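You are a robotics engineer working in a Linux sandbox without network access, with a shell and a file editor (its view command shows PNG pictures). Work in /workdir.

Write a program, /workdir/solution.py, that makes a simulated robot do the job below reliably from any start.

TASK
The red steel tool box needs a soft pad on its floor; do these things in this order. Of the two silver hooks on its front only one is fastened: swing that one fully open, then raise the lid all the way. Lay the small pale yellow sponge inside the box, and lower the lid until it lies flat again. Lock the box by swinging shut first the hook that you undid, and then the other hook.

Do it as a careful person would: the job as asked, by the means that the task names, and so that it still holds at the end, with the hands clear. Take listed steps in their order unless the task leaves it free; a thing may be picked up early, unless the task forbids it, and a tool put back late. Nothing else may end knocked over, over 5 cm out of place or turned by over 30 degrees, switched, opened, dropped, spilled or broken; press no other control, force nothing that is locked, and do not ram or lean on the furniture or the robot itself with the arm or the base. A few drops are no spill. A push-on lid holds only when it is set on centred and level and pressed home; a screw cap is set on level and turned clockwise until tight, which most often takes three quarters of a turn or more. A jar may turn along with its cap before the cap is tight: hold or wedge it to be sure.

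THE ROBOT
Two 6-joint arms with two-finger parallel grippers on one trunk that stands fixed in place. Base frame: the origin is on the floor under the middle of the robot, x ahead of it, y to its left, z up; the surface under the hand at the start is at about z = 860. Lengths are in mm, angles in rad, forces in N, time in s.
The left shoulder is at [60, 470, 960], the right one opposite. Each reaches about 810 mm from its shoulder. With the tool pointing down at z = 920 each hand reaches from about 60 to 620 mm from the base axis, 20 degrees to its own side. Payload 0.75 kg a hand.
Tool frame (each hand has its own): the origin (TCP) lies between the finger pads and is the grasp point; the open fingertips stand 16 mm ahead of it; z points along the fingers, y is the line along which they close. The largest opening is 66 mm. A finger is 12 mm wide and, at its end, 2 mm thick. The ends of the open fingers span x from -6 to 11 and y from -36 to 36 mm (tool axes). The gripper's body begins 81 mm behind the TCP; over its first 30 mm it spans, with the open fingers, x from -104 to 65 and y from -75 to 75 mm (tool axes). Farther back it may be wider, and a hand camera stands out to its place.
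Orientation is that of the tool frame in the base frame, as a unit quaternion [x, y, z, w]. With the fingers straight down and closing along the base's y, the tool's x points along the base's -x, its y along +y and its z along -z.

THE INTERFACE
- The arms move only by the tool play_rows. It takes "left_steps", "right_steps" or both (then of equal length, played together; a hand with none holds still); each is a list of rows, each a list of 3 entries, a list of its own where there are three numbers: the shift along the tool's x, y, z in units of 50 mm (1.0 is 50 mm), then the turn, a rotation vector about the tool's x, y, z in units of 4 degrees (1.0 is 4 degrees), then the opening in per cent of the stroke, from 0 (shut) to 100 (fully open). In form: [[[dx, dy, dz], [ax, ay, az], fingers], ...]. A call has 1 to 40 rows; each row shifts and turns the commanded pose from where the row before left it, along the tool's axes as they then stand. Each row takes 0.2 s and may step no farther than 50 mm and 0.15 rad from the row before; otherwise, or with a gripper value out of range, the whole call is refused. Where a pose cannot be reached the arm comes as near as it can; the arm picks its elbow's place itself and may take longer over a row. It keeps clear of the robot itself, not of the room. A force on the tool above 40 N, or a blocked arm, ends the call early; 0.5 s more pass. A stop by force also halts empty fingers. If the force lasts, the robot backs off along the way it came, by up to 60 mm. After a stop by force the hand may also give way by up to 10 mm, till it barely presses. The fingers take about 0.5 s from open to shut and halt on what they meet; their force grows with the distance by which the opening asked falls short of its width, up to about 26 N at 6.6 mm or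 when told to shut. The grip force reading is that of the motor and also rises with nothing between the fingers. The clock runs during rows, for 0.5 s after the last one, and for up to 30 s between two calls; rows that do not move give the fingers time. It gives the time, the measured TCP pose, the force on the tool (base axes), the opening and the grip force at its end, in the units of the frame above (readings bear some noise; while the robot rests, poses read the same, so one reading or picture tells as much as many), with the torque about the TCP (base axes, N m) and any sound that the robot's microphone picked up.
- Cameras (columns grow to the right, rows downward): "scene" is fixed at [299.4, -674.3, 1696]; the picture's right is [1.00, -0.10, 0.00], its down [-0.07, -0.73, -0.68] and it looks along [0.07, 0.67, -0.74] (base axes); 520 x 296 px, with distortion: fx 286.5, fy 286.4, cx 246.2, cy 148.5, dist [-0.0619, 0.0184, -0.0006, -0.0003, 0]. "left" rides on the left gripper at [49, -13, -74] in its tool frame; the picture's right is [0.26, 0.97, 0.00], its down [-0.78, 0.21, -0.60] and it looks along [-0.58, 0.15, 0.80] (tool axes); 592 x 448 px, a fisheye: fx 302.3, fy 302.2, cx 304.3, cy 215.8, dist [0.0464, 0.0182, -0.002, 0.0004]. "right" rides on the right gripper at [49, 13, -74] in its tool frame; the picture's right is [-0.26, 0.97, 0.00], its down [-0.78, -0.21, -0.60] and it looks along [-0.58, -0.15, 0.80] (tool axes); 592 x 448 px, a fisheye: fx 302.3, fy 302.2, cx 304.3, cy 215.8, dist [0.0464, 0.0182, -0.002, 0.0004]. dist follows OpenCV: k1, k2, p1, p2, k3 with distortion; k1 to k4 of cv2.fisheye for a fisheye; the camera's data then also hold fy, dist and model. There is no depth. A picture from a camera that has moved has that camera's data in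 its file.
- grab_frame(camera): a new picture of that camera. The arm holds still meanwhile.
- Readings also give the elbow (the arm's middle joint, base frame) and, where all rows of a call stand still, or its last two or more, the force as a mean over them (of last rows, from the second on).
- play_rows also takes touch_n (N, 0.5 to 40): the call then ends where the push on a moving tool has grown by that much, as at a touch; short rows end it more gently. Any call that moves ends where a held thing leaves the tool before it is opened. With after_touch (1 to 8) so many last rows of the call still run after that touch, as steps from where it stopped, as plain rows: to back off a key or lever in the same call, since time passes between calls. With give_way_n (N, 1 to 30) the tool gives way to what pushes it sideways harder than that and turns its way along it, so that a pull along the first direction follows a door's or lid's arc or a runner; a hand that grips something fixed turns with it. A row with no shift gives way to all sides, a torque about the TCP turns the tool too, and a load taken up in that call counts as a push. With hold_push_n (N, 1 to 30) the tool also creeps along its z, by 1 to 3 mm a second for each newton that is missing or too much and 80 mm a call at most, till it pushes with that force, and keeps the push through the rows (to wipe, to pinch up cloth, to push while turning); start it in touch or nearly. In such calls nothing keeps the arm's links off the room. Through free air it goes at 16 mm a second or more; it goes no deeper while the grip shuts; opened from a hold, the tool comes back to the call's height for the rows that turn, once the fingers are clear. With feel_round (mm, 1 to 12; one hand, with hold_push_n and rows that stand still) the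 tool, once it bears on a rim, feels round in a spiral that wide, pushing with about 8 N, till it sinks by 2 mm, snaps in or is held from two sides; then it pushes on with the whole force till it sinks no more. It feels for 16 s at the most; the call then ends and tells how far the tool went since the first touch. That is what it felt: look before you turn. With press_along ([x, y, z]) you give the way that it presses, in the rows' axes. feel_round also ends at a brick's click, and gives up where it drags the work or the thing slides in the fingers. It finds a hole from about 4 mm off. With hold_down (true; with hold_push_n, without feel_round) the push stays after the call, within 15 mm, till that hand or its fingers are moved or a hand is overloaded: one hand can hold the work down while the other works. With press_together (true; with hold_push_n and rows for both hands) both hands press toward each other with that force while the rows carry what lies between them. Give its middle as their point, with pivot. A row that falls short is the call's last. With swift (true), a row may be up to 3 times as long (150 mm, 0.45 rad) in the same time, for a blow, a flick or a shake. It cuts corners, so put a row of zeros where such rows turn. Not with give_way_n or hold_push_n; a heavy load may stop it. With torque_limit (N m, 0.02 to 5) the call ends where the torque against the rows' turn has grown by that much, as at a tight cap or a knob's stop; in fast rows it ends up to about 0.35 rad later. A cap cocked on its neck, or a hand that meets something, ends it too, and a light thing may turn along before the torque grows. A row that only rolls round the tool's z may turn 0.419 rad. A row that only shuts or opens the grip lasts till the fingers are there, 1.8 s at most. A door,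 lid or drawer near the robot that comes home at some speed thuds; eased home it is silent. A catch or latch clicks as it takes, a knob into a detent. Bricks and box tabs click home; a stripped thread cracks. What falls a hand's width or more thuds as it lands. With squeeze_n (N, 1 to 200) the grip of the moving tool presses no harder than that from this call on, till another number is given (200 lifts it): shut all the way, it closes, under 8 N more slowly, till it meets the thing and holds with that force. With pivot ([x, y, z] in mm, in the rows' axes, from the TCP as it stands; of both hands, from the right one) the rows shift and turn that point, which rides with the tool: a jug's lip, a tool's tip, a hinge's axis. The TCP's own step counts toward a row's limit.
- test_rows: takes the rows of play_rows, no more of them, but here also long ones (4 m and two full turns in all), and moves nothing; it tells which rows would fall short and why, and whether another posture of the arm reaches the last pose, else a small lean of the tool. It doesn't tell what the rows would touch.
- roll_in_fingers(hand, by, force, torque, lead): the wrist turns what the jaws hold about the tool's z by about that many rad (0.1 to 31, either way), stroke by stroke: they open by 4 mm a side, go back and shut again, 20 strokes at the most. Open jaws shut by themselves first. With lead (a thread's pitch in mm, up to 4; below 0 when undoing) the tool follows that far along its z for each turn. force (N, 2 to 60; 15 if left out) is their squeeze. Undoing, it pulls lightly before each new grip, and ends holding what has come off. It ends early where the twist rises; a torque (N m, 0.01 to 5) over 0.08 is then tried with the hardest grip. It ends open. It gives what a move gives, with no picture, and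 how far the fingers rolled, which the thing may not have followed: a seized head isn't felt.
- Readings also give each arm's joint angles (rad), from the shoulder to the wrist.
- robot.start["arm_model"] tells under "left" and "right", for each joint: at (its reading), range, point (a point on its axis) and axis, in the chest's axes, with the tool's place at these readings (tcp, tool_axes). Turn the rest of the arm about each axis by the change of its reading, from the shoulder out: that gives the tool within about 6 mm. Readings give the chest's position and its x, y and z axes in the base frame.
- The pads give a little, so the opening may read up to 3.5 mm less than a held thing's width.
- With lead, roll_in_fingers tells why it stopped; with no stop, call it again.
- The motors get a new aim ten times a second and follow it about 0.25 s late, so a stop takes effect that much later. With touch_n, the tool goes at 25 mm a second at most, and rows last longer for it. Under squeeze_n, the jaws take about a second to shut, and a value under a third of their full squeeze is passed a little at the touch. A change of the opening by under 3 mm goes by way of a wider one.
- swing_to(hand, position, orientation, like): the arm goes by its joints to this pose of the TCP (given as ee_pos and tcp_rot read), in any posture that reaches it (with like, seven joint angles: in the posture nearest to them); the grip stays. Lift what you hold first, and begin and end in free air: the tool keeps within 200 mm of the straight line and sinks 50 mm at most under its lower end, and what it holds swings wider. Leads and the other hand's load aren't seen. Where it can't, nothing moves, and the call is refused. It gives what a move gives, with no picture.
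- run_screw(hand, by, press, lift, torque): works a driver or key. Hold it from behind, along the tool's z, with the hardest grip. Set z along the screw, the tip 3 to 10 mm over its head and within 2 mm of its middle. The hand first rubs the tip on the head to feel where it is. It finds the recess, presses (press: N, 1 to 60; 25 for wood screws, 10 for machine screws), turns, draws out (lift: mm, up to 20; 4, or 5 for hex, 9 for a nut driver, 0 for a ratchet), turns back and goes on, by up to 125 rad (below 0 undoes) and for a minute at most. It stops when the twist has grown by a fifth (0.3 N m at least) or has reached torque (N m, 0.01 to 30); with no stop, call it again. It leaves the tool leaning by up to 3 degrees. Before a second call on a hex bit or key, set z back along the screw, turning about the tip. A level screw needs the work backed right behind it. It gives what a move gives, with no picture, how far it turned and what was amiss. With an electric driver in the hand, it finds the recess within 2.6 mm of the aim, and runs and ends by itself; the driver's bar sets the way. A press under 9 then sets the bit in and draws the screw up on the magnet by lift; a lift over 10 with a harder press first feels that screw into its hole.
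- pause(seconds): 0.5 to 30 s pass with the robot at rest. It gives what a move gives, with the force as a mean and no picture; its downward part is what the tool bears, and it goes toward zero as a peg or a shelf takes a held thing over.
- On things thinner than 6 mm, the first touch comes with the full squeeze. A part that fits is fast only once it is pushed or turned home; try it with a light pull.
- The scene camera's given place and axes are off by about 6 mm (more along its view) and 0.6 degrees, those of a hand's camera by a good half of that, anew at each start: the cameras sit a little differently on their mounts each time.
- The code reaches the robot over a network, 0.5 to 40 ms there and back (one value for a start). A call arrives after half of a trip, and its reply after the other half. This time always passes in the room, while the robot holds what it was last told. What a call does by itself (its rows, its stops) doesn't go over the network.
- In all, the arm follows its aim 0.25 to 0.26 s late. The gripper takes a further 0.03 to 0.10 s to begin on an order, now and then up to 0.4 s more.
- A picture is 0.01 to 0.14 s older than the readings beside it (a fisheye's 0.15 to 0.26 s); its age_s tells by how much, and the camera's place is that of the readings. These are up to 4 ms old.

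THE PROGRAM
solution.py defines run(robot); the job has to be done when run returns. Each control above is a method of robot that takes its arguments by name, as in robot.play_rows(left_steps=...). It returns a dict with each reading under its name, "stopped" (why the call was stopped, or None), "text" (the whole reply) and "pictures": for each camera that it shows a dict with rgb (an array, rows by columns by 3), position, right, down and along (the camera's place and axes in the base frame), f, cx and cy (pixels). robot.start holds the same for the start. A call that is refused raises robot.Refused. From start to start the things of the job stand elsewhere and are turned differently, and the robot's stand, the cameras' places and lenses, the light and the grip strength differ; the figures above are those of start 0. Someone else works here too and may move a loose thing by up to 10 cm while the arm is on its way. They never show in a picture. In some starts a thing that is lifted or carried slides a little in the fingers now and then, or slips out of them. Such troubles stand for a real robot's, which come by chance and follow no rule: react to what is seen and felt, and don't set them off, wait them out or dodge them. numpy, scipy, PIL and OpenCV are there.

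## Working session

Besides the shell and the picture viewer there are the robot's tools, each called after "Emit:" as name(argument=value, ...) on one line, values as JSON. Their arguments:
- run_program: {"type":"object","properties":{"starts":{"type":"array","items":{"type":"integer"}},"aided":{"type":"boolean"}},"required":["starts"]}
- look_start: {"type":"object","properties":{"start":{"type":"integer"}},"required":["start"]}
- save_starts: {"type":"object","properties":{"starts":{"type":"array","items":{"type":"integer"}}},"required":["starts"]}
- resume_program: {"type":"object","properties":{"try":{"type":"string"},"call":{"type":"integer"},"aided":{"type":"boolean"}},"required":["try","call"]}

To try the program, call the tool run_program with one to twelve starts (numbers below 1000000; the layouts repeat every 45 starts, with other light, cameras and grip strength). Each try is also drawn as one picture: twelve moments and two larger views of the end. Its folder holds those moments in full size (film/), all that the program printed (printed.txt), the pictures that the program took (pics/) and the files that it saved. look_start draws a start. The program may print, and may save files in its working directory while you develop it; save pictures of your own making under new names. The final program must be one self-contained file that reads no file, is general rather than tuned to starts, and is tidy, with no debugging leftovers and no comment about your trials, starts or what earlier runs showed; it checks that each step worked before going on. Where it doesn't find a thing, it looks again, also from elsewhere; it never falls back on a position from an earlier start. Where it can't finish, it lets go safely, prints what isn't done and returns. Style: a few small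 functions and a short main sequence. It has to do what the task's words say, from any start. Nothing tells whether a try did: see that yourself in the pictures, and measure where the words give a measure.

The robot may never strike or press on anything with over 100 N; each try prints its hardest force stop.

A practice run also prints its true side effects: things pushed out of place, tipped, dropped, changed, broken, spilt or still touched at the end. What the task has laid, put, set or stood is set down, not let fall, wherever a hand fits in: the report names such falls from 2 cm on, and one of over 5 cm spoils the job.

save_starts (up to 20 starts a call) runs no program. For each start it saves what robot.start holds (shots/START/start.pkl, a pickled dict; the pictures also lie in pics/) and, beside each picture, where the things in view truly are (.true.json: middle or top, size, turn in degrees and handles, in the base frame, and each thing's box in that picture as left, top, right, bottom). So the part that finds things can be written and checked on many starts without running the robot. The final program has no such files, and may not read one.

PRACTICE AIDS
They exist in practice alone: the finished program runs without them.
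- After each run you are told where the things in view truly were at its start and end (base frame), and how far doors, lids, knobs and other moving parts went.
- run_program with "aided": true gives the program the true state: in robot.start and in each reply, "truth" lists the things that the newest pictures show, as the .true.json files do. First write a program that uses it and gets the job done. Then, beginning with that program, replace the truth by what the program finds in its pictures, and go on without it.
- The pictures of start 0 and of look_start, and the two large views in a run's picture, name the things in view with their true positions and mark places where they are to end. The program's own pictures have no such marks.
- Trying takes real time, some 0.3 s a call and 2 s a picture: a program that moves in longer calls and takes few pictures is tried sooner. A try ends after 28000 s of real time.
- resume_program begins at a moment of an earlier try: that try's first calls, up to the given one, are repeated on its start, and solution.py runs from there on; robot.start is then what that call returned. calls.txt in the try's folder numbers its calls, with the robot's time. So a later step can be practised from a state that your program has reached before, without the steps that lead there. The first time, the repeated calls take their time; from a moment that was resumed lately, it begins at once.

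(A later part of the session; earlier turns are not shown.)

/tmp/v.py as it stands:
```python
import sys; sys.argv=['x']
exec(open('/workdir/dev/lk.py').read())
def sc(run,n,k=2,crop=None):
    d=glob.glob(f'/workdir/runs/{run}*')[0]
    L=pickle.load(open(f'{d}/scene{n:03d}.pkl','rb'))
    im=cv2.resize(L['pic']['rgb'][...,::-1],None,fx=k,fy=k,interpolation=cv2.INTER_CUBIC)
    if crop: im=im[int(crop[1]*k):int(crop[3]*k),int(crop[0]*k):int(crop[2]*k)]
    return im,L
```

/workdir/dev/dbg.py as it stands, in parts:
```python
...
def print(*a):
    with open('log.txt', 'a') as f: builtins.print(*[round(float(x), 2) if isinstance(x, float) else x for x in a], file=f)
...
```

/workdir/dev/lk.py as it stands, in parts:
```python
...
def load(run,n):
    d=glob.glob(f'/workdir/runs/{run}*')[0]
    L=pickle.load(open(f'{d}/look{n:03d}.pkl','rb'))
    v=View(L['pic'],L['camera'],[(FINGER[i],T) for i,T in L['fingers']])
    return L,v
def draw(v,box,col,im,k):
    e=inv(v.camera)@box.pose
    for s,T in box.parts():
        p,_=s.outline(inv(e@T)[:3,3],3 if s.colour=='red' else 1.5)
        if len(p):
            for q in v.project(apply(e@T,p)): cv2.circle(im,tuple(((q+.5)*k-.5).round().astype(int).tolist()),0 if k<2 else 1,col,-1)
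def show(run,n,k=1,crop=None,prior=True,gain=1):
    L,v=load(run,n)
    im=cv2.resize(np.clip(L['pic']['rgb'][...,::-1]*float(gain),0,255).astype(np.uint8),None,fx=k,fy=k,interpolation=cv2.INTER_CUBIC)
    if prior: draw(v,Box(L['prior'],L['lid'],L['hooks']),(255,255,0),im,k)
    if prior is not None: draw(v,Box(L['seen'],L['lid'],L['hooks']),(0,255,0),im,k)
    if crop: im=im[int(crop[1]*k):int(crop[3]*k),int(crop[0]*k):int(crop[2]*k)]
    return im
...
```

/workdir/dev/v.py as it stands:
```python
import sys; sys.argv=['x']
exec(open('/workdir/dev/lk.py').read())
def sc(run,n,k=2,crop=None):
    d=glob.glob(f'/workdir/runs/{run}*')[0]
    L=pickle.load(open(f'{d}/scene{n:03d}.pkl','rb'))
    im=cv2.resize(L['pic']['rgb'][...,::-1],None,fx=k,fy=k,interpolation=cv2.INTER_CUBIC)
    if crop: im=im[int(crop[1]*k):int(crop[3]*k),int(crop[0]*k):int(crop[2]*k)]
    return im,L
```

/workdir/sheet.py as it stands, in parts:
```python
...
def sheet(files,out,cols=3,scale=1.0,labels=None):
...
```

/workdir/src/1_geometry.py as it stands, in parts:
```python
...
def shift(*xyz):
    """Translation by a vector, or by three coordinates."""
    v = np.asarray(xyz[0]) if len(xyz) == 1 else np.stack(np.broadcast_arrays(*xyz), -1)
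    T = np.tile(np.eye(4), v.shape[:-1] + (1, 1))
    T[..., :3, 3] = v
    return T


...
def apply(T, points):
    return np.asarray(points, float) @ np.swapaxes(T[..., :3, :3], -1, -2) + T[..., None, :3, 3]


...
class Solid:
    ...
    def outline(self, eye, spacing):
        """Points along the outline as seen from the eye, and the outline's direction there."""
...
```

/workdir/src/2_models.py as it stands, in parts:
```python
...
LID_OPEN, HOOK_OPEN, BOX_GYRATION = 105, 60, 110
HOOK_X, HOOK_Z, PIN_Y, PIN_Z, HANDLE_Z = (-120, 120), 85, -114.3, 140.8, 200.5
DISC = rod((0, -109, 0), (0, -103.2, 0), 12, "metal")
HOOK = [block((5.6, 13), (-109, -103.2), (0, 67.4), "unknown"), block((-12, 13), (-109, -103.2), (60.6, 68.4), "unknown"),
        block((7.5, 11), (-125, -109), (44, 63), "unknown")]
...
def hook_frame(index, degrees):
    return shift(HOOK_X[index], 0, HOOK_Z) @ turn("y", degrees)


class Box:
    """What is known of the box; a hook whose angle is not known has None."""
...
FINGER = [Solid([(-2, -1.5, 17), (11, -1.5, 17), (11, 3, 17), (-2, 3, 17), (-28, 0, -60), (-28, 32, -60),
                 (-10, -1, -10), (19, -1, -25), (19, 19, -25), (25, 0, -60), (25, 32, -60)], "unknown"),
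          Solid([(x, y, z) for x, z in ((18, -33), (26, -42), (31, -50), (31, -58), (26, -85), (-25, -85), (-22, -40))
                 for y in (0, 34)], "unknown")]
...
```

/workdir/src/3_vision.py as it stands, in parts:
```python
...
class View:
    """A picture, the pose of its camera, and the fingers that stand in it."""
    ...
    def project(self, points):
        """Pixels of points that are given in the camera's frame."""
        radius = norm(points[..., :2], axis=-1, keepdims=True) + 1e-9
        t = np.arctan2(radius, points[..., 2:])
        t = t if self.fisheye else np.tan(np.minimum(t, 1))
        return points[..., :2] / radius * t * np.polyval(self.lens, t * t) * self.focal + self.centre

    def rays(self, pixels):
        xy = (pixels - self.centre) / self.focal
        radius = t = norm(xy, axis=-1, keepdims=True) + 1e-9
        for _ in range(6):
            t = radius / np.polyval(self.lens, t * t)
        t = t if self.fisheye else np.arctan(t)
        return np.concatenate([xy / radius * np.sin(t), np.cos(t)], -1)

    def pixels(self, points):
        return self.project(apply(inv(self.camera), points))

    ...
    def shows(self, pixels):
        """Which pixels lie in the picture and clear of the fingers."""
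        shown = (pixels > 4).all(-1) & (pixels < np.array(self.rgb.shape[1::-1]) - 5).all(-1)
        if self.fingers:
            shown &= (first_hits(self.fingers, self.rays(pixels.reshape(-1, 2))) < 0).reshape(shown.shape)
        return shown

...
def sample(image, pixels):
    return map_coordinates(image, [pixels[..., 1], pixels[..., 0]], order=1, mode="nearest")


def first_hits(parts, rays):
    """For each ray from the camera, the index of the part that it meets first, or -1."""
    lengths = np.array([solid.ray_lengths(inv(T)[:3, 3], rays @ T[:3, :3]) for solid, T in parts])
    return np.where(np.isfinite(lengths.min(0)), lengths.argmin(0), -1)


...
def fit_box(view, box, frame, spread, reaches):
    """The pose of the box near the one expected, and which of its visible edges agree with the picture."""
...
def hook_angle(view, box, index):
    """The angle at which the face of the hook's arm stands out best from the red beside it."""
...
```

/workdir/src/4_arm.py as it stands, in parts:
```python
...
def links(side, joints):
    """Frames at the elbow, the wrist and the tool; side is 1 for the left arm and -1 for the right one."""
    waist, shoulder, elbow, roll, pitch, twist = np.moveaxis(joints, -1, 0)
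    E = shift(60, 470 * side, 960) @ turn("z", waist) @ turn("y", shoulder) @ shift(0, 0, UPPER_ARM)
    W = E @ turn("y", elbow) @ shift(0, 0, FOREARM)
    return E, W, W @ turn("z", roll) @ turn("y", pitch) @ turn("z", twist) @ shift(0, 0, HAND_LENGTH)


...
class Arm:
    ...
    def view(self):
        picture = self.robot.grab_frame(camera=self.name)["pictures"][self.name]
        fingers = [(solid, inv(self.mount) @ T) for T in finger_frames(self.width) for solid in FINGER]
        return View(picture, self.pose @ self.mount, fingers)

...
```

Emit:
run_program(starts=[9,34,11,39], aided=true)

```text
start 9: the program ran to its end; ended at 524 s after 213 calls; force stops 0; side effects: none; picture: runs/017_start9/film.png
truly, at the start (base frame, mm): left tool box latch middle [699.0, -147.0, 974.0], turned to 0.0 degrees (shut 0.0, open 60.0); tool box lid middle [583.0, -40.0, 1017.0], turned to -0.0 degrees (shut 0.0, open 105.0); waxing sponge middle [450.0, -370.0, 874.0]; tool box middle [581.0, -40.0, 922.0], turned 94.0 degrees; right tool box latch middle [679.0, 116.0, 955.0], turned to 60.0 degrees (shut 0.0, open 60.0); drill chuck middle [628.0, -531.0, 1058.0], turned to 0.0 degrees (shut 0.0, open 360.0); drill direction switch middle [609.0, -629.0, 1024.0], slid to 5.0 (shut -5.0, open 5.0); drill trigger middle [617.0, -607.0, 1015.0], slid to -0.0 (shut 0.0, open 8.0); cordless drill middle [614.0, -629.0, 998.0], turned 82.0 degrees; drill battery release latch middle [622.0, -568.0, 886.0], turned to -0.0 degrees (shut 0.0, open 14.0); steel bench block middle [630.0, 470.0, 870.0], turned -97.0 degrees; drill battery middle [614.0, -624.0, 884.0], turned 82.0 degrees; wooden vee block middle [615.0, 330.0, 876.0], turned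 -86.0 degrees
truly, at the end (base frame, mm): left tool box latch middle [695.0, -139.0, 974.0], turned to 0.1 degrees (shut 0.0, open 60.0); tool box lid middle [580.0, -32.0, 1017.0], turned to -0.0 degrees (shut 0.0, open 105.0); tool box middle [578.0, -32.0, 922.0], turned 94.0 degrees; right tool box latch middle [677.0, 100.0, 974.0], turned to 0.1 degrees (shut 0.0, open 60.0)
truly, parts that move: left tool box latch turns from 0 (shut) to 60 (open) degrees: 0 at the start, 0 to 60 on the way, 0.1 at the end; tool box lid turns from 0 (shut) to 105 (open) degrees: -0 at the start, -0 to 105 on the way, -0 at the end; right tool box latch turns from 0 (shut) to 60 (open) degrees: 60 at the start, -0 to 60 on the way, 0.1 at the end; drill chuck turns from 0 (shut) to 360 (open) degrees: 0 at the start, 0 to 0 on the way, 0 at the end; drill direction switch slides from -5 (shut) to 5 (open) mm: 5 at the start, 5 to 5 on the way, 5 at the end; drill trigger slides from 0 (shut) to 8 (open) mm: -0 at the start, -0 to -0 on the way, -0 at the end; drill battery release latch turns from 0 (shut) to 14 (open) degrees: -0 at the start, -0 to -0 on the way, -0 at the end; broom head bristles turns from 0 (shut) to 28 (open) degrees: 0.1 at the start, 0.1 to 0.1 on the way, 0.1 at the end

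start 34: the program ran to its end; ended at 606 s after 263 calls; force stops 0; side effects: none; picture: runs/017_start34/film.png
truly, at the start (base frame, mm): left tool box latch middle [645.0, -138.0, 974.0], turned to 0.0 degrees (shut 0.0, open 60.0); tool box lid middle [554.0, -9.0, 1017.0], turned to -0.0 degrees (shut 0.0, open 105.0); waxing sponge middle [450.0, -270.0, 874.0]; tool box middle [552.0, -9.0, 922.0], turned 82.0 degrees; right tool box latch middle [681.0, 122.0, 955.0], turned to 60.0 degrees (shut 0.0, open 60.0); drill direction switch middle [609.0, -529.0, 1024.0], slid to 5.0 (shut -5.0, open 5.0); drill chuck middle [628.0, -431.0, 1058.0], turned to 0.0 degrees (shut 0.0, open 360.0); drill trigger middle [617.0, -507.0, 1015.0], slid to -0.0 (shut 0.0, open 8.0); cordless drill middle [614.0, -529.0, 998.0], turned 82.0 degrees; drill battery middle [614.0, -524.0, 884.0], turned 82.0 degrees; drill battery release latch middle [622.0, -468.0, 886.0], turned to -0.0 degrees (shut 0.0, open 14.0); wooden vee block middle [615.0, 430.0, 876.0], turned -86.0 degrees; steel bench block middle [630.0, 570.0, 870.0], turned -97.0 degrees
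truly, at the end (base frame, mm): left tool box latch middle [655.0, -131.0, 974.0], turned to 0.1 degrees (shut 0.0, open 60.0); tool box lid middle [559.0, -7.0, 1017.0], turned to -0.0 degrees (shut 0.0, open 105.0); tool box middle [556.0, -7.0, 922.0], turned 85.0 degrees; right tool box latch middle [677.0, 108.0, 974.0], turned to 0.1 degrees (shut 0.0, open 60.0)
truly, parts that move: left tool box latch turns from 0 (shut) to 60 (open) degrees: 0 at the start, 0 to 60 on the way, 0.1 at the end; tool box lid turns from 0 (shut) to 105 (open) degrees: -0 at the start, -0 to 105 on the way, -0 at the end; right tool box latch turns from 0 (shut) to 60 (open) degrees: 60 at the start, -0 to 60 on the way, 0.1 at the end; drill direction switch slides from -5 (shut) to 5 (open) mm: 5 at the start, 5 to 5 on the way, 5 at the end; drill chuck turns from 0 (shut) to 360 (open) degrees: 0 at the start, 0 to 0 on the way, 0 at the end; drill trigger slides from 0 (shut) to 8 (open) mm: -0 at the start, -0 to -0 on the way, -0 at the end; drill battery release latch turns from 0 (shut) to 14 (open) degrees: -0 at the start, -0 to -0 on the way, -0 at the end; broom head bristles turns from 0 (shut) to 28 (open) degrees: 0.1 at the start, 0.1 to 0.1 on the way, 0.1 at the end

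start 11: the program ran to its end; ended at 568 s after 244 calls; force stops 0; side effects: none; picture: runs/017_start11/film.png
truly, at the start (base frame, mm): left tool box latch middle [612.0, -144.0, 974.0], turned to 0.0 degrees (shut 0.0, open 60.0); tool box lid middle [523.0, -14.0, 1017.0], turned to -0.0 degrees (shut 0.0, open 105.0); waxing sponge middle [400.0, -320.0, 874.0]; tool box middle [521.0, -14.0, 922.0], turned 81.0 degrees; right tool box latch middle [652.0, 116.0, 955.0], turned to 60.0 degrees (shut 0.0, open 60.0); drill chuck middle [578.0, -481.0, 1058.0], turned to 0.0 degrees (shut 0.0, open 360.0); drill direction switch middle [559.0, -579.0, 1024.0], slid to 5.0 (shut -5.0, open 5.0); drill trigger middle [567.0, -557.0, 1015.0], slid to -0.0 (shut 0.0, open 8.0); cordless drill middle [564.0, -579.0, 998.0], turned 82.0 degrees; drill battery release latch middle [572.0, -518.0, 886.0], turned to -0.0 degrees (shut 0.0, open 14.0); drill battery middle [564.0, -574.0, 884.0], turned 82.0 degrees; wooden vee block middle [565.0, 380.0, 876.0], turned -86.0 degrees; steel bench block middle [580.0, 520.0, 870.0], turned -97.0 degrees
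truly, at the end (base frame, mm): left tool box latch middle [603.0, -151.0, 974.0], turned to 0.1 degrees (shut 0.0, open 60.0); tool box lid middle [513.0, -22.0, 1017.0], turned to -0.0 degrees (shut 0.0, open 105.0); tool box middle [511.0, -22.0, 922.0], turned 82.0 degrees; right tool box latch middle [636.0, 87.0, 974.0], turned to 0.0 degrees (shut 0.0, open 60.0)
truly, parts that move: left tool box latch turns from 0 (shut) to 60 (open) degrees: 0 at the start, 0 to 60 on the way, 0.1 at the end; tool box lid turns from 0 (shut) to 105 (open) degrees: -0 at the start, -0 to 105 on the way, -0 at the end; right tool box latch turns from 0 (shut) to 60 (open) degrees: 60 at the start, -0 to 60 on the way, 0 at the end; drill chuck turns from 0 (shut) to 360 (open) degrees: 0 at the start, 0 to 0 on the way, 0 at the end; drill direction switch slides from -5 (shut) to 5 (open) mm: 5 at the start, 5 to 5 on the way, 5 at the end; drill trigger slides from 0 (shut) to 8 (open) mm: -0 at the start, -0 to -0 on the way, -0 at the end; drill battery release latch turns from 0 (shut) to 14 (open) degrees: -0 at the start, -0 to -0 on the way, -0 at the end; broom head bristles turns from 0 (shut) to 28 (open) degrees: 0.1 at the start, 0.1 to 0.1 on the way, 0.1 at the end

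start 39: the program ran to its end; ended at 595 s after 267 calls; force stops 1, the hardest at 40 N; side effects: none; picture: runs/017_start39/film.png
truly, at the start (base frame, mm): left tool box latch middle [379.0, 232.0, 974.0], turned to 0.0 degrees (shut 0.0, open 60.0); tool box lid middle [486.0, 116.0, 1017.0], turned to -0.0 degrees (shut 0.0, open 105.0); waxing sponge middle [350.0, -70.0, 874.0]; tool box middle [488.0, 116.0, 922.0], turned -90.0 degrees; right tool box latch middle [377.0, -31.0, 955.0], turned to 60.0 degrees (shut 0.0, open 60.0); cordless drill middle [514.0, -329.0, 998.0], turned 82.0 degrees; drill chuck middle [528.0, -231.0, 1058.0], turned to 0.0 degrees (shut 0.0, open 360.0); ball-peen hammer middle [532.0, -598.0, 873.0], turned 86.0 degrees; drill battery middle [514.0, -324.0, 884.0], turned 82.0 degrees; drill battery release latch middle [522.0, -268.0, 886.0], turned to -0.0 degrees (shut 0.0, open 14.0); soapstone stick middle [620.0, -540.0, 862.0], turned -75.0 degrees
truly, at the end (base frame, mm): left tool box latch middle [383.0, 236.0, 974.0], turned to 0.1 degrees (shut 0.0, open 60.0); tool box lid middle [492.0, 122.0, 1017.0], turned to -0.0 degrees (shut 0.0, open 105.0); tool box middle [494.0, 122.0, 922.0], turned -89.0 degrees; right tool box latch middle [386.0, -4.0, 974.0], turned to 0.0 degrees (shut 0.0, open 60.0); drill direction switch middle [509.0, -329.0, 1024.0], slid to 5.0 (shut -5.0, open 5.0); cordless drill middle [514.0, -329.0, 998.0], turned 82.0 degrees; drill trigger middle [517.0, -307.0, 1015.0], slid to -0.0 (shut 0.0, open 8.0); drill chuck middle [528.0, -231.0, 1058.0], turned to 0.0 degrees (shut 0.0, open 360.0)
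truly, parts that move: left tool box latch turns from 0 (shut) to 60 (open) degrees: 0 at the start, 0 to 60 on the way, 0.1 at the end; tool box lid turns from 0 (shut) to 105 (open) degrees: -0 at the start, -0 to 105 on the way, -0 at the end; right tool box latch turns from 0 (shut) to 60 (open) degrees: 60 at the start, -0 to 60 on the way, 0 at the end; drill chuck turns from 0 (shut) to 360 (open) degrees: 0 at the start, 0 to 0 on the way, 0 at the end; drill battery release latch turns from 0 (shut) to 14 (open) degrees: -0 at the start, -0 to -0 on the way, -0 at the end; drill direction switch slides from -5 (shut) to 5 (open) mm: 5 at the start, 5 to 5 on the way, 5 at the end; drill trigger slides from 0 (shut) to 8 (open) mm: -0 at the start, -0 to -0 on the way, -0 at the end
```

```bash
cd /workdir; cp -r src bak/src_017; python3 dev/sm.py 017 | cut -c1-170; grep -h "laid\|Done\|Not done" runs/017*/log.txt | tr '\n' ' '
```

```text
## 017_start11
   findboxandspon track [0.67, 3.0, 2.125]
   openfastehook look3 l 0/0 [ 0. -0.  0.] [ 0. -0. -0.] left=0.0 lid=-0.0 right=60.0
   openfastehook scene2 416/445 [ 4.4 -8.5  0.6] [ 7.2 14.5]
   openfastehook pinch 7.3 [ 0.8 -1.6 -4.2]
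   shuthookthatwa hook 0 3.65
   shutotherhook plan 1 0.86 534.0 [-
   putboxback look42 l 0/0 [-0.  0. -0.] [-0. -0.  0.] left=0.1 lid=-0.0 right=0.0
   putboxback scene25 386/393 [-9.4  9.4  0. ] [ 6.3 13.7]
   drawhandsback Done.
## 017_start34
   findboxandspon track [1.35, 3.0, 2.0]
   openfastehook look2 l 44/69 [11.2 -5.  -3.9] [ 0.8  1.1 -0.9] left=0.0 lid=-0.0 right=60.0
   openfastehook look3 l 0/0 [-0.  0.  0.] [ 0. -0.  0.] left=0.0 lid=-0.0 right=60.0
   openfastehook pinch 7.8 [ 2.2 -4.5  3.5]
   openfastehook scene2 408/463 [-4.6 12.7 -0.4] [-7.7  1.8]
   openfastehook look4 l 35/97 [-5.1  4.4 -5. ] [-0.7 -0.8 -0.6] left=0.0 lid=-0.0 right=60.0
   openfastehook Setback, trying to open the fastened hook: the left camera does not show the box where it was expected
   openfastehook survey 0.98 0 [531.3  14.8  82.1] 0.9
   openfastehook plan 1 1.26 558.0 [-
   openfastehook plan 1 1.26 559.0 [-
   openfastehook hook 0 15.13
   openfastehook plan 1 1.21 557.0 [-
   raiselid scene14 409/453 [  4.2 -10.1   1. ] [-9.   1.2]
   laysponginbox sponge 0.72 [array([ 446., -257.,  110.])]
   laysponginbox hover [12. -6.  9.]
   shuthookthatwa plan 1 1.23 584.0 [-
   shutotherhook plan 1 1.17 554.0 [-
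   putboxback pinch 7.4 [ 0.1 -2.2 -4.3]
   putboxback F 567.9 [24.0, -25.1, 3.0]
   putboxback look40 l 0/0 [ 0.  0. -0.] [ 0.  0. -0.] left=0.1 lid=-0.0 right=0.0
   putboxback look41 l 0/0 [-0.  0. -0.] [ 0.  0. -0.] left=0.1 lid=-0.0 right=0.0
   putboxback F 591.2 [28.1, -24.0, 1.9]
   drawhandsback Done.
## 017_start39
   findboxandspon track [0.91, 2.625, 2.625]
   openfastehook hook 0 56.61
   openfastehook STOP 200.1 stopped in row 8 (left hand): the force on the tool passed its limit at 40 N (the readings are from after the stop); the commanded pose is 
   openfastehook Setback, trying to open the fastened hook: the left arm was stopped: stopped in row 8 (left hand): the force on the tool passed its limit at 40 N (the
   openfastehook survey 0.87 0 [284.8 270.5 -91.4] 0.59
   openfastehook hook 0 56.73
   openfastehook F 289.9 [-7.0, 5.6, 33.3]
   openfastehook hook 0 56.93
   laysponginbox plan 1 1.06 571.0 [
   shutotherhook sweep -2.1 -0.2 4.0 -0.7 -1.2 -1.0 -0.1 1.4 0.4 -0.3
   drawhandsback Done.
## 017_start9
   findboxandspon track [1.32, 3.0, 2.125]
   openfastehook plan 1 1.25 560.0 [-
   openfastehook plan 1 1.25 560.0 [-
   raiselid scene9 317/384 [ 6.3 -8.   0.7] [-11.4   6.4]
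   lowerlid sound 316.6 ['heard: thud']
   shuthookthatwa plan 1 1.36 588.0 [-
   shutotherhook plan 1 1.5 565.0 [-0
   putboxback look32 r 0/0 [0. 0. 0.] [-0. -0.  0.] left=0.1 lid=-0.0 right=0.0
   putboxback F 508.0 [26.8, 24.1, 3.7]
   putboxback scene23 247/267 [8.  3.1 0.1] [-11.4   4.8]
   drawhandsback Done.
laid 4000 Done. laid 4600 Done. laid 3775 Done. laid 3525 Done. 
```

```bash
cd /workdir; grep -A48 "== open the fast" runs/017_start39/log.txt | sed -n 19,70p | cut -c1-130; echo; grep -A14 "== open the fast" runs/017_start34/log.txt | head -16 | cut -c1-130; grep -B12 "hook 0 15.13" runs/017_start34/log.txt| cut -c1-130; grep -B8 "hook 0 3.65" runs/017_start11/log.txt| cut -c1-130;  grep -B5 -A3 "thud" runs/017_start9/log.txt| cut -c1-130
```

```text
slid [  -4. -178.   -0.] offset 0 got [  -5.1 -181.4   -0.8]
plan 1 0.0 501.0 [-0.  0. -1.] [-0.  0. -1.]
  scene5 180/356 [-0.4  0.  -0. ] [-11.6   8.6]
  look6 l 156/156 [-0.5 -3.5 -1.7] [ 0.1  0.2 -0. ] left=0.0 lid=-0.0 right=60.0
  look7 l 120/129 [0.1 0.3 0.2] [ 0.1 -0.  -0.1] left=0.0 lid=-0.0 right=60.0
   off [ 0.2 -0.1  0.3]
pinch 7.3 [-0.5 -0.  -0.6]
carried 7.3 [-1.3 -1.6 -1.4]
  scene6 195/342 [ 2.8 -1.8 -0.8] [-13.4   7.6]
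slid [-60.  -9.   1.] offset 0 got [-56.8 -11.2  -0.8]
plan 1 0.03 342.0 [-0.25  0.26 -0.93] [-0.25  0.26 -0.93]
  scene7 199/342 [-0.2  0.1 -0.1] [-13.3   7.7]
  look8 l 188/214 [ 3.8 -1.4 -0.2] [-1.2 -0.9  0.3] left=0.0 lid=-0.0 right=60.0
hook 0 -0.71
plan 1 0.03 342.0 [-0.25  0.26 -0.93] [-0.25  0.26 -0.93]
  scene8 176/314 [-0.6  0.1 -0.1] [-13.2   8.4]
  look9 l 180/187 [-0.7  0.7  0.2] [-0.2  0.2  0.1] left=0.0 lid=-0.0 right=60.0
  look10 l 95/102 [1.6 0.3 2.5] [-0.2 -0.  -0.4] left=0.0 lid=-0.0 right=60.0
   off [ 1.6 -0.2  3.5]
  look11 l 90/96 [ 0.2 -0.1 -0.4] [-0.2 -0.2 -0.1] left=0.0 lid=-0.0 right=60.0
   off [ 1.1 -0.3 -0.3]
   F 157.6 [-5.6, 2.2, 29.8]
sweep -1.0 -0.2 -0.4 0.0 0.4 -0.1 -1.1 1.3 -0.5 -0.6
pushed [-0.6 -0.6  4.2]
  scene9 204/342 [ 0.6 -0.   0.1] [-13.2   7.8]
  look12 l 174/204 [-1.7 -0.3 -2.5] [ 0.6 -0.1  0. ] left=60.0 lid=-0.0 right=60.0
hook 0 56.61
plan 1 0.03 340.0 [-0.25  0.26 -0.93] [-0.25  0.26 -0.93]
  scene10 194/334 [-0.3  0.   0.1] [-13.2   8. ]
  look13 l 188/204 [ 0.5 -0.5  0.4] [-0.1  0.1  0.2] left=60.0 lid=-0.0 right=60.0
  look14 l 92/102 [1.1 0.8 1.8] [-0.3  0.  -0.4] left=60.0 lid=-0.0 right=60.0
--
== open the fastened hook
plan 1 0.03 342.0 [-0.25  0.26 -0.93] [-0.25  0.26 -0.93]
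  scene11 198/341 [ 0.4 -0.3 -0. ] [-13.5   7.1]
  look18 l 188/213 [-0.1 -1.  -1.3] [-1.  -1.  -0.3] left=60.0 lid=-0.0 right=60.0
  look19 l 96/115 [1.2 0.9 1.6] [-0.4 -0.  -0.4] left=60.0 lid=-0.0 right=60.0
   off [0.2 1.  2.4]
sweep -1.3 -0.7 -0.2 -0.0 -0.2 -0.1 0.5 -0.1 -0.3 -0.1 0.7 -0.0 -0.1 -0.1 -0.4 -0.4 0.0 0.1 0.3
pushed [-1.7  0.3  3.7]
  scene12 204/341 [0.3 0.1 0. ] [-13.5   6.8]
  look20 l 174/203 [-1.6 -1.2 -2.3] [ 0.4 -0.2 -0.1] left=60.0 lid=-0.0 right=60.0
hook 0 56.73
plan 1 0.03 341.0 [-0.25  0.26 -0.93] [-0.25  0.26 -0.93]
  scene13 192/334 [-0.2 -0.1  0. ] [-13.6   7.1]
  look21 l 188/204 [0.9 0.1 0.7] [-0.1 -0.   0.3] left=60.0 lid=-0.0 right=60.0
  look22 l 91/104 [1.  0.7 1.6] [-0.4  0.  -0.4] left=60.0 lid=-0.0 right=60.0
   off [0.4 1.  2.2]
   F 289.9 [-7.0, 5.6, 33.3]
sweep 0.1 0.0 0.1 -0.0 -0.2 -0.7 0.2 0.1 -0.1 0.1
pushed [-2.1  0.1  6.1]
  scene14 203/341 [ 0.3  0.1 -0. ] [-13.5   6.8]

== open the fastened hook
plan 1 0.54 547.0 [-0.64 -0.59 -0.49] [-0.64 -0.59 -0.49]
  scene1 412/463 [ 0. -0.  0.] [-7.5  1.7]
  look2 l 44/69 [11.2 -5.  -3.9] [ 0.8  1.1 -0.9] left=0.0 lid=-0.0 right=60.0
  look3 l 0/0 [-0.  0.  0.] [ 0. -0.  0.] left=0.0 lid=-0.0 right=60.0
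   off [ 0.2  0.5 -3.1]
pinch 7.8 [ 2.2 -4.5  3.5]
carried 7.6 [-4.7 -3.3  2.4]
  scene2 408/463 [-4.6 12.7 -0.4] [-7.7  1.8]
slid [25.  3.  0.] offset 0 got [20.1 15.9 -0.4]
plan 1 0.25 524.0 [-0.5  -0.66 -0.56] [-0.5  -0.66 -0.56]
  scene3 408/463 [-0. -0. -0.] [-7.7  1.8]
  look4 l 35/97 [-5.1  4.4 -5. ] [-0.7 -0.8 -0.6] left=0.0 lid=-0.0 right=60.0
Setback, trying to open the fastened hook: the left camera does not show the box where it was expected
survey 0.98 0 [531.3  14.8  82.1] 0.9
--
plan 1 1.26 559.0 [-0.7   0.17 -0.7 ] [-0.42  0.17 -0.89]
  scene9 296/419 [-0.1 -0.2 -0.1] [-11.2   2. ]
  look12 l 108/109 [-0.2  0.3 -0.4] [-0.1 -0.2  0. ] left=0.1 lid=-0.0 right=60.0
  look13 l 47/47 [-0.8  0.8  0.7] [ 0.3 -0.4  0.1] left=0.1 lid=-0.0 right=60.0
   off [-2.1 -0.3 -2.3]
  look14 l 48/48 [-0.3 -0.1 -0.3] [0. 0. 0.] left=0.1 lid=-0.0 right=60.0
   off [-0.8 -1.4  1.2]
sweep -0.9 -0.5 -0.6 -0.1 -0.2 0.1 -0.1 1.0 0.7 -0.3
pushed [-0.1 -0.3 -3.1]
   F 170.1 [-26.6, 5.0, -9.9]
  scene10 298/457 [-0.2  0.3  0.1] [-11.4   1.8]
  look15 l 160/182 [ 2.3 -1.2  0.5] [-0.3  0.4 -0.4] left=13.6 lid=-0.0 right=60.0
hook 0 15.13
  look29 l 86/86 [-0.9  0.6 -0.7] [ 0.1 -0.1 -0. ] left=60.0 lid=-0.0 right=60.0
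   off [ 1.   2.5 -3.8]
  look30 l 87/87 [-0.4  0.1  0. ] [ 0.1 -0.1 -0.1] left=60.0 lid=-0.0 right=60.0
   off [ 1.   2.6 -2.7]
sweep 0.4 1.2 1.1 -1.3 -0.3 -0.8 -0.6 -1.2 1.4 1.5
pushed [ 3.7  1.5 -2.8]
  scene17 366/439 [0.4 0.3 0. ] [ 5.2 15.9]
  look31 l 168/201 [ 3.5 -1.8  1.1] [-0.5  0.4  0.1] left=2.5 lid=-0.0 right=60.0
hook 0 3.65
  look18 l 146/148 [-0.4 -0.2  0.1] [ 0.  -0.2 -0.1] left=60.0 lid=105.0 right=60.0
  look19 l 96/97 [-0.4  0.3  0.2] [ 0.2 -0.2 -0.1] left=60.0 lid=105.0 right=60.0
   off [-0.5  1.   0.8]
pinch 9.2 [-0.5 -1.2  0.8]
carried 6.4 [ 2.1  1.3 -4.3]
   sound 316.6 ['heard: thud']
carried 6.3 [ 4.4  2.  -4.6]
   held lid -0.0
  scene13 311/393 [ 1.   0.7 -0. ] [-11.2   6.7]
```

```bash
cd /workdir; cat > /tmp/w.py <<'E'
exec(open('/workdir/dev/v.py').read())
L,v=load('017_start39',12); k=4
im=cv2.resize(np.clip(L['pic']['rgb'][...,::-1]*1.6,0,255).astype(np.uint8),None,fx=k,fy=k,interpolation=cv2.INTER_CUBIC)
draw(v,Box(L['seen'],0,[60,60]),(0,255,0),im,k)
c=(v.pixels(apply(L['seen']@hook_frame(0,60),[(5,-109,35)]))[0]*k).astype(int)
im=im[max(c[1]-220,0):c[1]+230,max(c[0]-290,0):c[0]+300]
sheet([im,show('017_start34',2,1,None,True,1.3),show('017_start34',4,1,None,True,1.3),show('017_start34',13,1,None,False,1.3)],'/tmp/a.png',2,1.2,['39/12','34/2','34/4','34/13'])
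L,v=load('017_start34',14)
for f in pickle.load(open('runs/017_start34/follows.pkl','rb')):
    if 140<f['clock']<168:
        T=[inv(L['prior'])@shift(f['errors'][6:])@links(f['side'],f[key]+f['errors'][:6])[2] for key in('want','got')]
        print(f['clock'],apply(T[0],[(4.4,0,15.2)])[0].round(1),(T[1]-T[0])[:3,3].round(1),f['force'])
E
python3 /tmp/w.py
```

```text
141.9 [-143.7 -134.8  142.6] [-1.3 -1.  -3.1] [-1.7, 2.4, 4.1]
143.7 [-143.7 -134.8  142.6] [-0.5 -1.3  1.5] [-3.8, 0.9, -7.9]
146.2 [-153.5 -132.3  132.9] [-0.1 -0.9  3.3] [4.9, -1.2, -2.6]
148.3 [-144.3 -131.7  137.4] [-0.5 -1.1 -0.2] [18.9, -7.0, -0.7]
150.5 [-134.1 -131.4  140.1] [-0.8 -1.6  0.3] [22.4, -8.2, 1.2]
152.8 [-121.5 -131.   140.3] [-1.  -1.5 -0.2] [12.5, -5.4, -1.9]
155.3 [-103.2 -130.9  135.9] [-0.4 -1.7  0.1] [22.2, -7.8, 1.0]
157.4 [ -98.9 -130.5  132.2] [-0.7 -1.5  3.1] [2.5, -0.2, -5.2]
159.6 [ -95.3 -125.2  128.7] [-0.1 -1.6  0.6] [17.7, -4.9, 1.0]
161.9 [ -85.3 -124.3  121. ] [-1.4 -0.6  1.1] [19.8, -5.6, 0.6]
164.2 [ -78.  -125.   112.2] [-0.4 -0.2 -3.1] [-12.2, 4.2, -1.3]
166.1 [ -73.6 -125.4  103.9] [-0.1 -0.7 -3.1] [-2.2, 1.5, 3.1]
```

View /tmp/a.png

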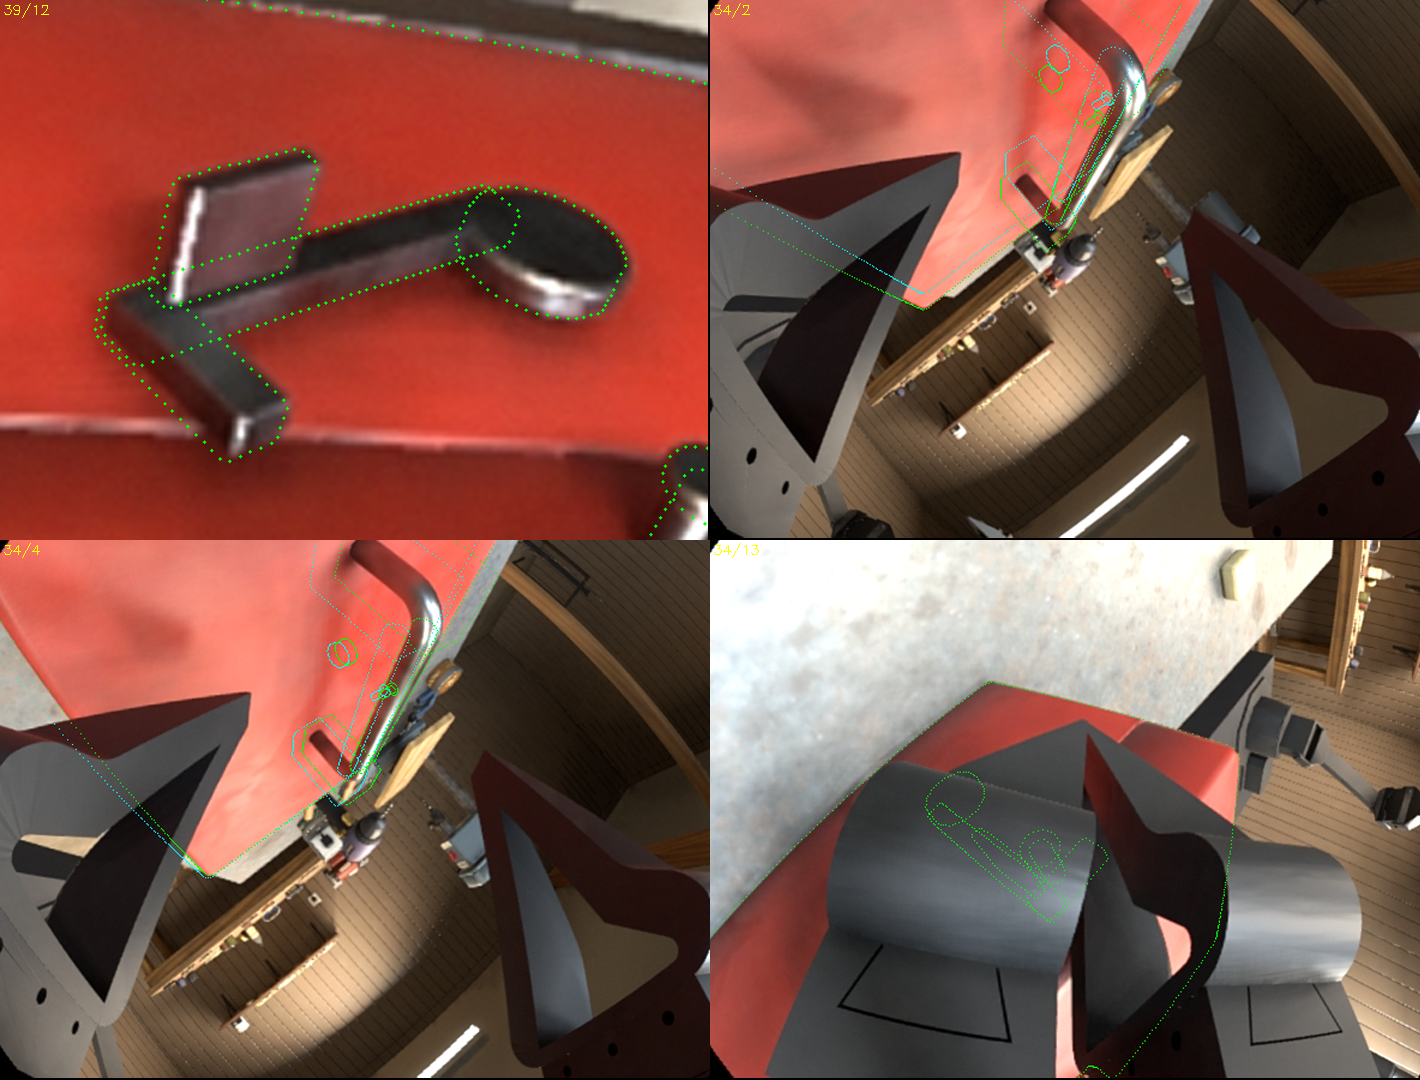

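```bash
cd /workdir; cat > /tmp/h.py <<'E'
exec(open('/workdir/dev/v.py').read())
from multiprocessing import Pool
def hook_angle2(view, box, index, off=1.5, cap=0.5):
    def contrast(degrees):
        T = inv(view.camera) @ box.pose @ hook_frame(index, degrees)
        outlines = [solid.outline(inv(T)[:3, 3], 2) for solid in HOOK]
        points, directions = map(np.concatenate, zip(*outlines))
        points = apply(T, points)
        pixels, normals = view.project(points), view.normals(points, directions @ T[:3, :3].T)
        inner, outer = pixels - off * normals, pixels + off * normals
        free = first_hits([(solid, T) for solid in (DISC, *HOOK)], view.rays(outer)) < 0
        shown = free & view.shows(outer) & view.shows(inner)
        drops = 1 - (sample(red, inner) + 10) / (sample(red, outer) + 10)
        return np.clip(drops, -cap, cap)[shown].sum() / max(shown.sum(), 0.6 * free.sum()) / cap
    red = np.maximum(view.rgb[..., 0] - view.rgb[..., 1], 0)
    angles = np.arange(-6, HOOK_OPEN + 6.1)
    c = np.array([contrast(a) for a in angles])
    return float(np.average(angles, weights=np.maximum(c - 0.85 * c.max(), 1e-9))), c.max(), np.max(np.where(abs(angles-angles[c.argmax()])>8,c,-1))
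def work(f):
    L=pickle.load(open(f,'rb'))
    if L['lid'] or abs((L['mount']@L['fingers'][0][1])[1,3])*2<55: return []
    v=View(L['pic'],L['camera'],[(FINGER[i],T) for i,T in L['fingers']]); out=[]
    for i,n in enumerate(('left','right')):
        t=L['truth'].get(n+' tool box latch')
        cam=apply(inv(L['seen']),[v.camera[:3,3]])[0]; tool=(inv(L['seen'])@L['pose'])
        if t is None or norm(cam-[HOOK_X[i],-110,130])>230 or cam[1]>-112 or abs(tool[2,1])+abs(tool[1,1])<0.02 and abs(tool[2,2]+.5)<.05: continue
        s,a=fit_box(v,Box(L['prior'],0,L['hooks']),L['pose'],np.repeat([6,1],3),(70,40,20,10,5,3,3))
        b=Box(s,0,L['hooks'])
        out.append((f[5:-4],i,t['now'],hook_angle(v,b,i),hook_angle2(v,b,i),hook_angle2(v,b,i,2,.7)))
    return out
with Pool(2) as p: R=sum(p.map(work,sorted(glob.glob('runs/01[567]*/look*.pkl')),8),[])
pickle.dump(R,open('/tmp/h.pkl','wb'))
E
cat > /tmp/h2.py <<'E'
import pickle,numpy as np
np.set_printoptions(precision=2,suppress=True)
R=pickle.load(open('/tmp/h.pkl','rb'))
E=np.array([[np.nan if r[3] is None else r[3]-r[2],r[4][0]-r[2],r[5][0]-r[2]] for r in R])
print(len(R),np.nanpercentile(abs(E),[50,90,97,100],axis=0),np.isnan(E).sum(0))
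print('contrast',np.percentile([r[4][1] for r in R],[0,3,10,50]),'second',np.percentile([r[4][2] for r in R],[50,90,100]))
n=0
for r,e in zip(R,E):
    if abs(e[1:]).max()>1.8 or r[4][1]<.4:
        n+=1
        if n<25: print(r[0],r[1],r[2],e,np.array(r[4][1:]))
E
OMP_NUM_THREADS=1 OPENBLAS_NUM_THREADS=1 python3 /tmp/h.py; python3 /tmp/h2.py
```

```text
169 [[ 1.12  0.48  0.54]
 [ 7.74 30.   30.  ]
 [11.06 30.   30.  ]
 [12.49 30.   30.  ]] [56  0  0]
contrast [0.   0.   0.   0.58] second [0.18 0.28 0.45]
016_start2/look007 1 60.0 [   nan   5.37 -30.  ] [0.01 0.  ]
016_start2/look019 1 60.0 [ nan 2.33 2.75] [0.03 0.01]
016_start22/look009 1 60.0 [ nan -30. -30.] [0. 0.]
016_start22/look021 1 60.0 [ nan -30. -30.] [0. 0.]
016_start22/look024 1 60.0 [ nan -30. -30.] [0. 0.]
016_start34/look008 1 60.0 [ nan -30. -30.] [0. 0.]
016_start34/look009 1 60.0 [ nan -30. -30.] [0. 0.]
016_start34/look012 1 60.0 [ nan -30. -30.] [0. 0.]
016_start34/look015 1 60.0 [ nan -30. -30.] [0. 0.]
016_start34/look019 1 60.0 [ nan -30. -30.] [0. 0.]
016_start34/look022 1 60.0 [ nan -30. -30.] [0. 0.]
016_start34/look024 1 60.0 [ nan -30. -30.] [0. 0.]
016_start34/look028 1 60.0 [ nan -30. -30.] [0. 0.]
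016_start34/look033 1 60.0 [ nan -30. -30.] [0. 0.]
016_start34/look036 1 60.0 [ nan -30. -30.] [0. 0.]
016_start34/look038 1 60.0 [ nan -30. -30.] [0. 0.]
016_start34/look043 1 60.0 [ nan -30. -30.] [0. 0.]
016_start34/look046 1 60.0 [ nan -30. -30.] [0. 0.]
016_start34/look049 1 60.0 [ nan -30. -30.] [0. 0.]
016_start34/look052 1 60.0 [ nan -30. -30.] [0. 0.]
016_start34/look055 1 60.0 [ nan -30. -30.] [0. 0.]
016_start34/look059 1 60.0 [ nan -30. -30.] [0. 0.]
016_start39/look009 1 60.0 [ nan -30. -30.] [0. 0.]
016_start39/look018 0 60.0 [ 0.27 -0.   -0.  ] [0.38 0.04]
```

```bash
cd /workdir; cat > /tmp/h2.py <<'E'
import pickle,numpy as np,glob,re
np.set_printoptions(precision=2,suppress=True)
R=pickle.load(open('/tmp/h.pkl','rb'))
used=set()
for d in glob.glob('runs/01[67]*'):
    L=open(d+'/log.txt').read().split('\n')
    for a,b in zip(L,L[1:]):
        if b.startswith('hook '): used.add((f"{d[5:]}/look{int(a.split()[0][4:]):03d}",int(b.split()[1])))
U=[r for r in R if (r[0],r[1]) in used]; print(len(used),len(U))
for name,S in(('used',U),('other visible',[r for r in R if (r[0],r[1]) not in used and r[4][1]>0.3])):
    E=np.array([[np.nan if r[3] is None else r[3]-r[2],r[4][0]-r[2],r[5][0]-r[2]] for r in S])
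    print(name,len(S),np.nanpercentile(abs(E),[50,90,100],axis=0).T.tolist(),np.isnan(E).sum(0))
    print('contrast',np.percentile([r[4][1] for r in S],[0,3,10,50]),'second',np.percentile([r[4][2] for r in S],[50,90,100]))
    for r,e in zip(S,E):
        if abs(e[1])>1.5: print(r[0],r[1],r[2],e,np.array(r[4][1:]))
E
python3 /tmp/h2.py | cut -c1-220
```

```text
58 58
used 58 [[1.015873437201267, 1.7628685652071907, 3.3032099054398287], [0.25890867246323523, 0.8286245479692936, 1.1456076200563654], [0.2768356268338259, 0.8602111967292291, 1.028715669277915]] [0 0 0]
contrast [0.44 0.46 0.5  0.77] second [0.22 0.25 0.34]
other visible 55 [[1.8088144121702108, 9.382335940493428, 12.485050267127008], [0.28788197559386575, 0.7962535747411174, 5.953181454228231], [0.3117093155933546, 0.9810700495426619, 6.555067705338104]] [0 0 0]
contrast [0.38 0.45 0.5  0.72] second [0.24 0.31 0.45]
017_start11/look032 0 2.5 [1.85 5.95 6.56] [0.4  0.11]
```

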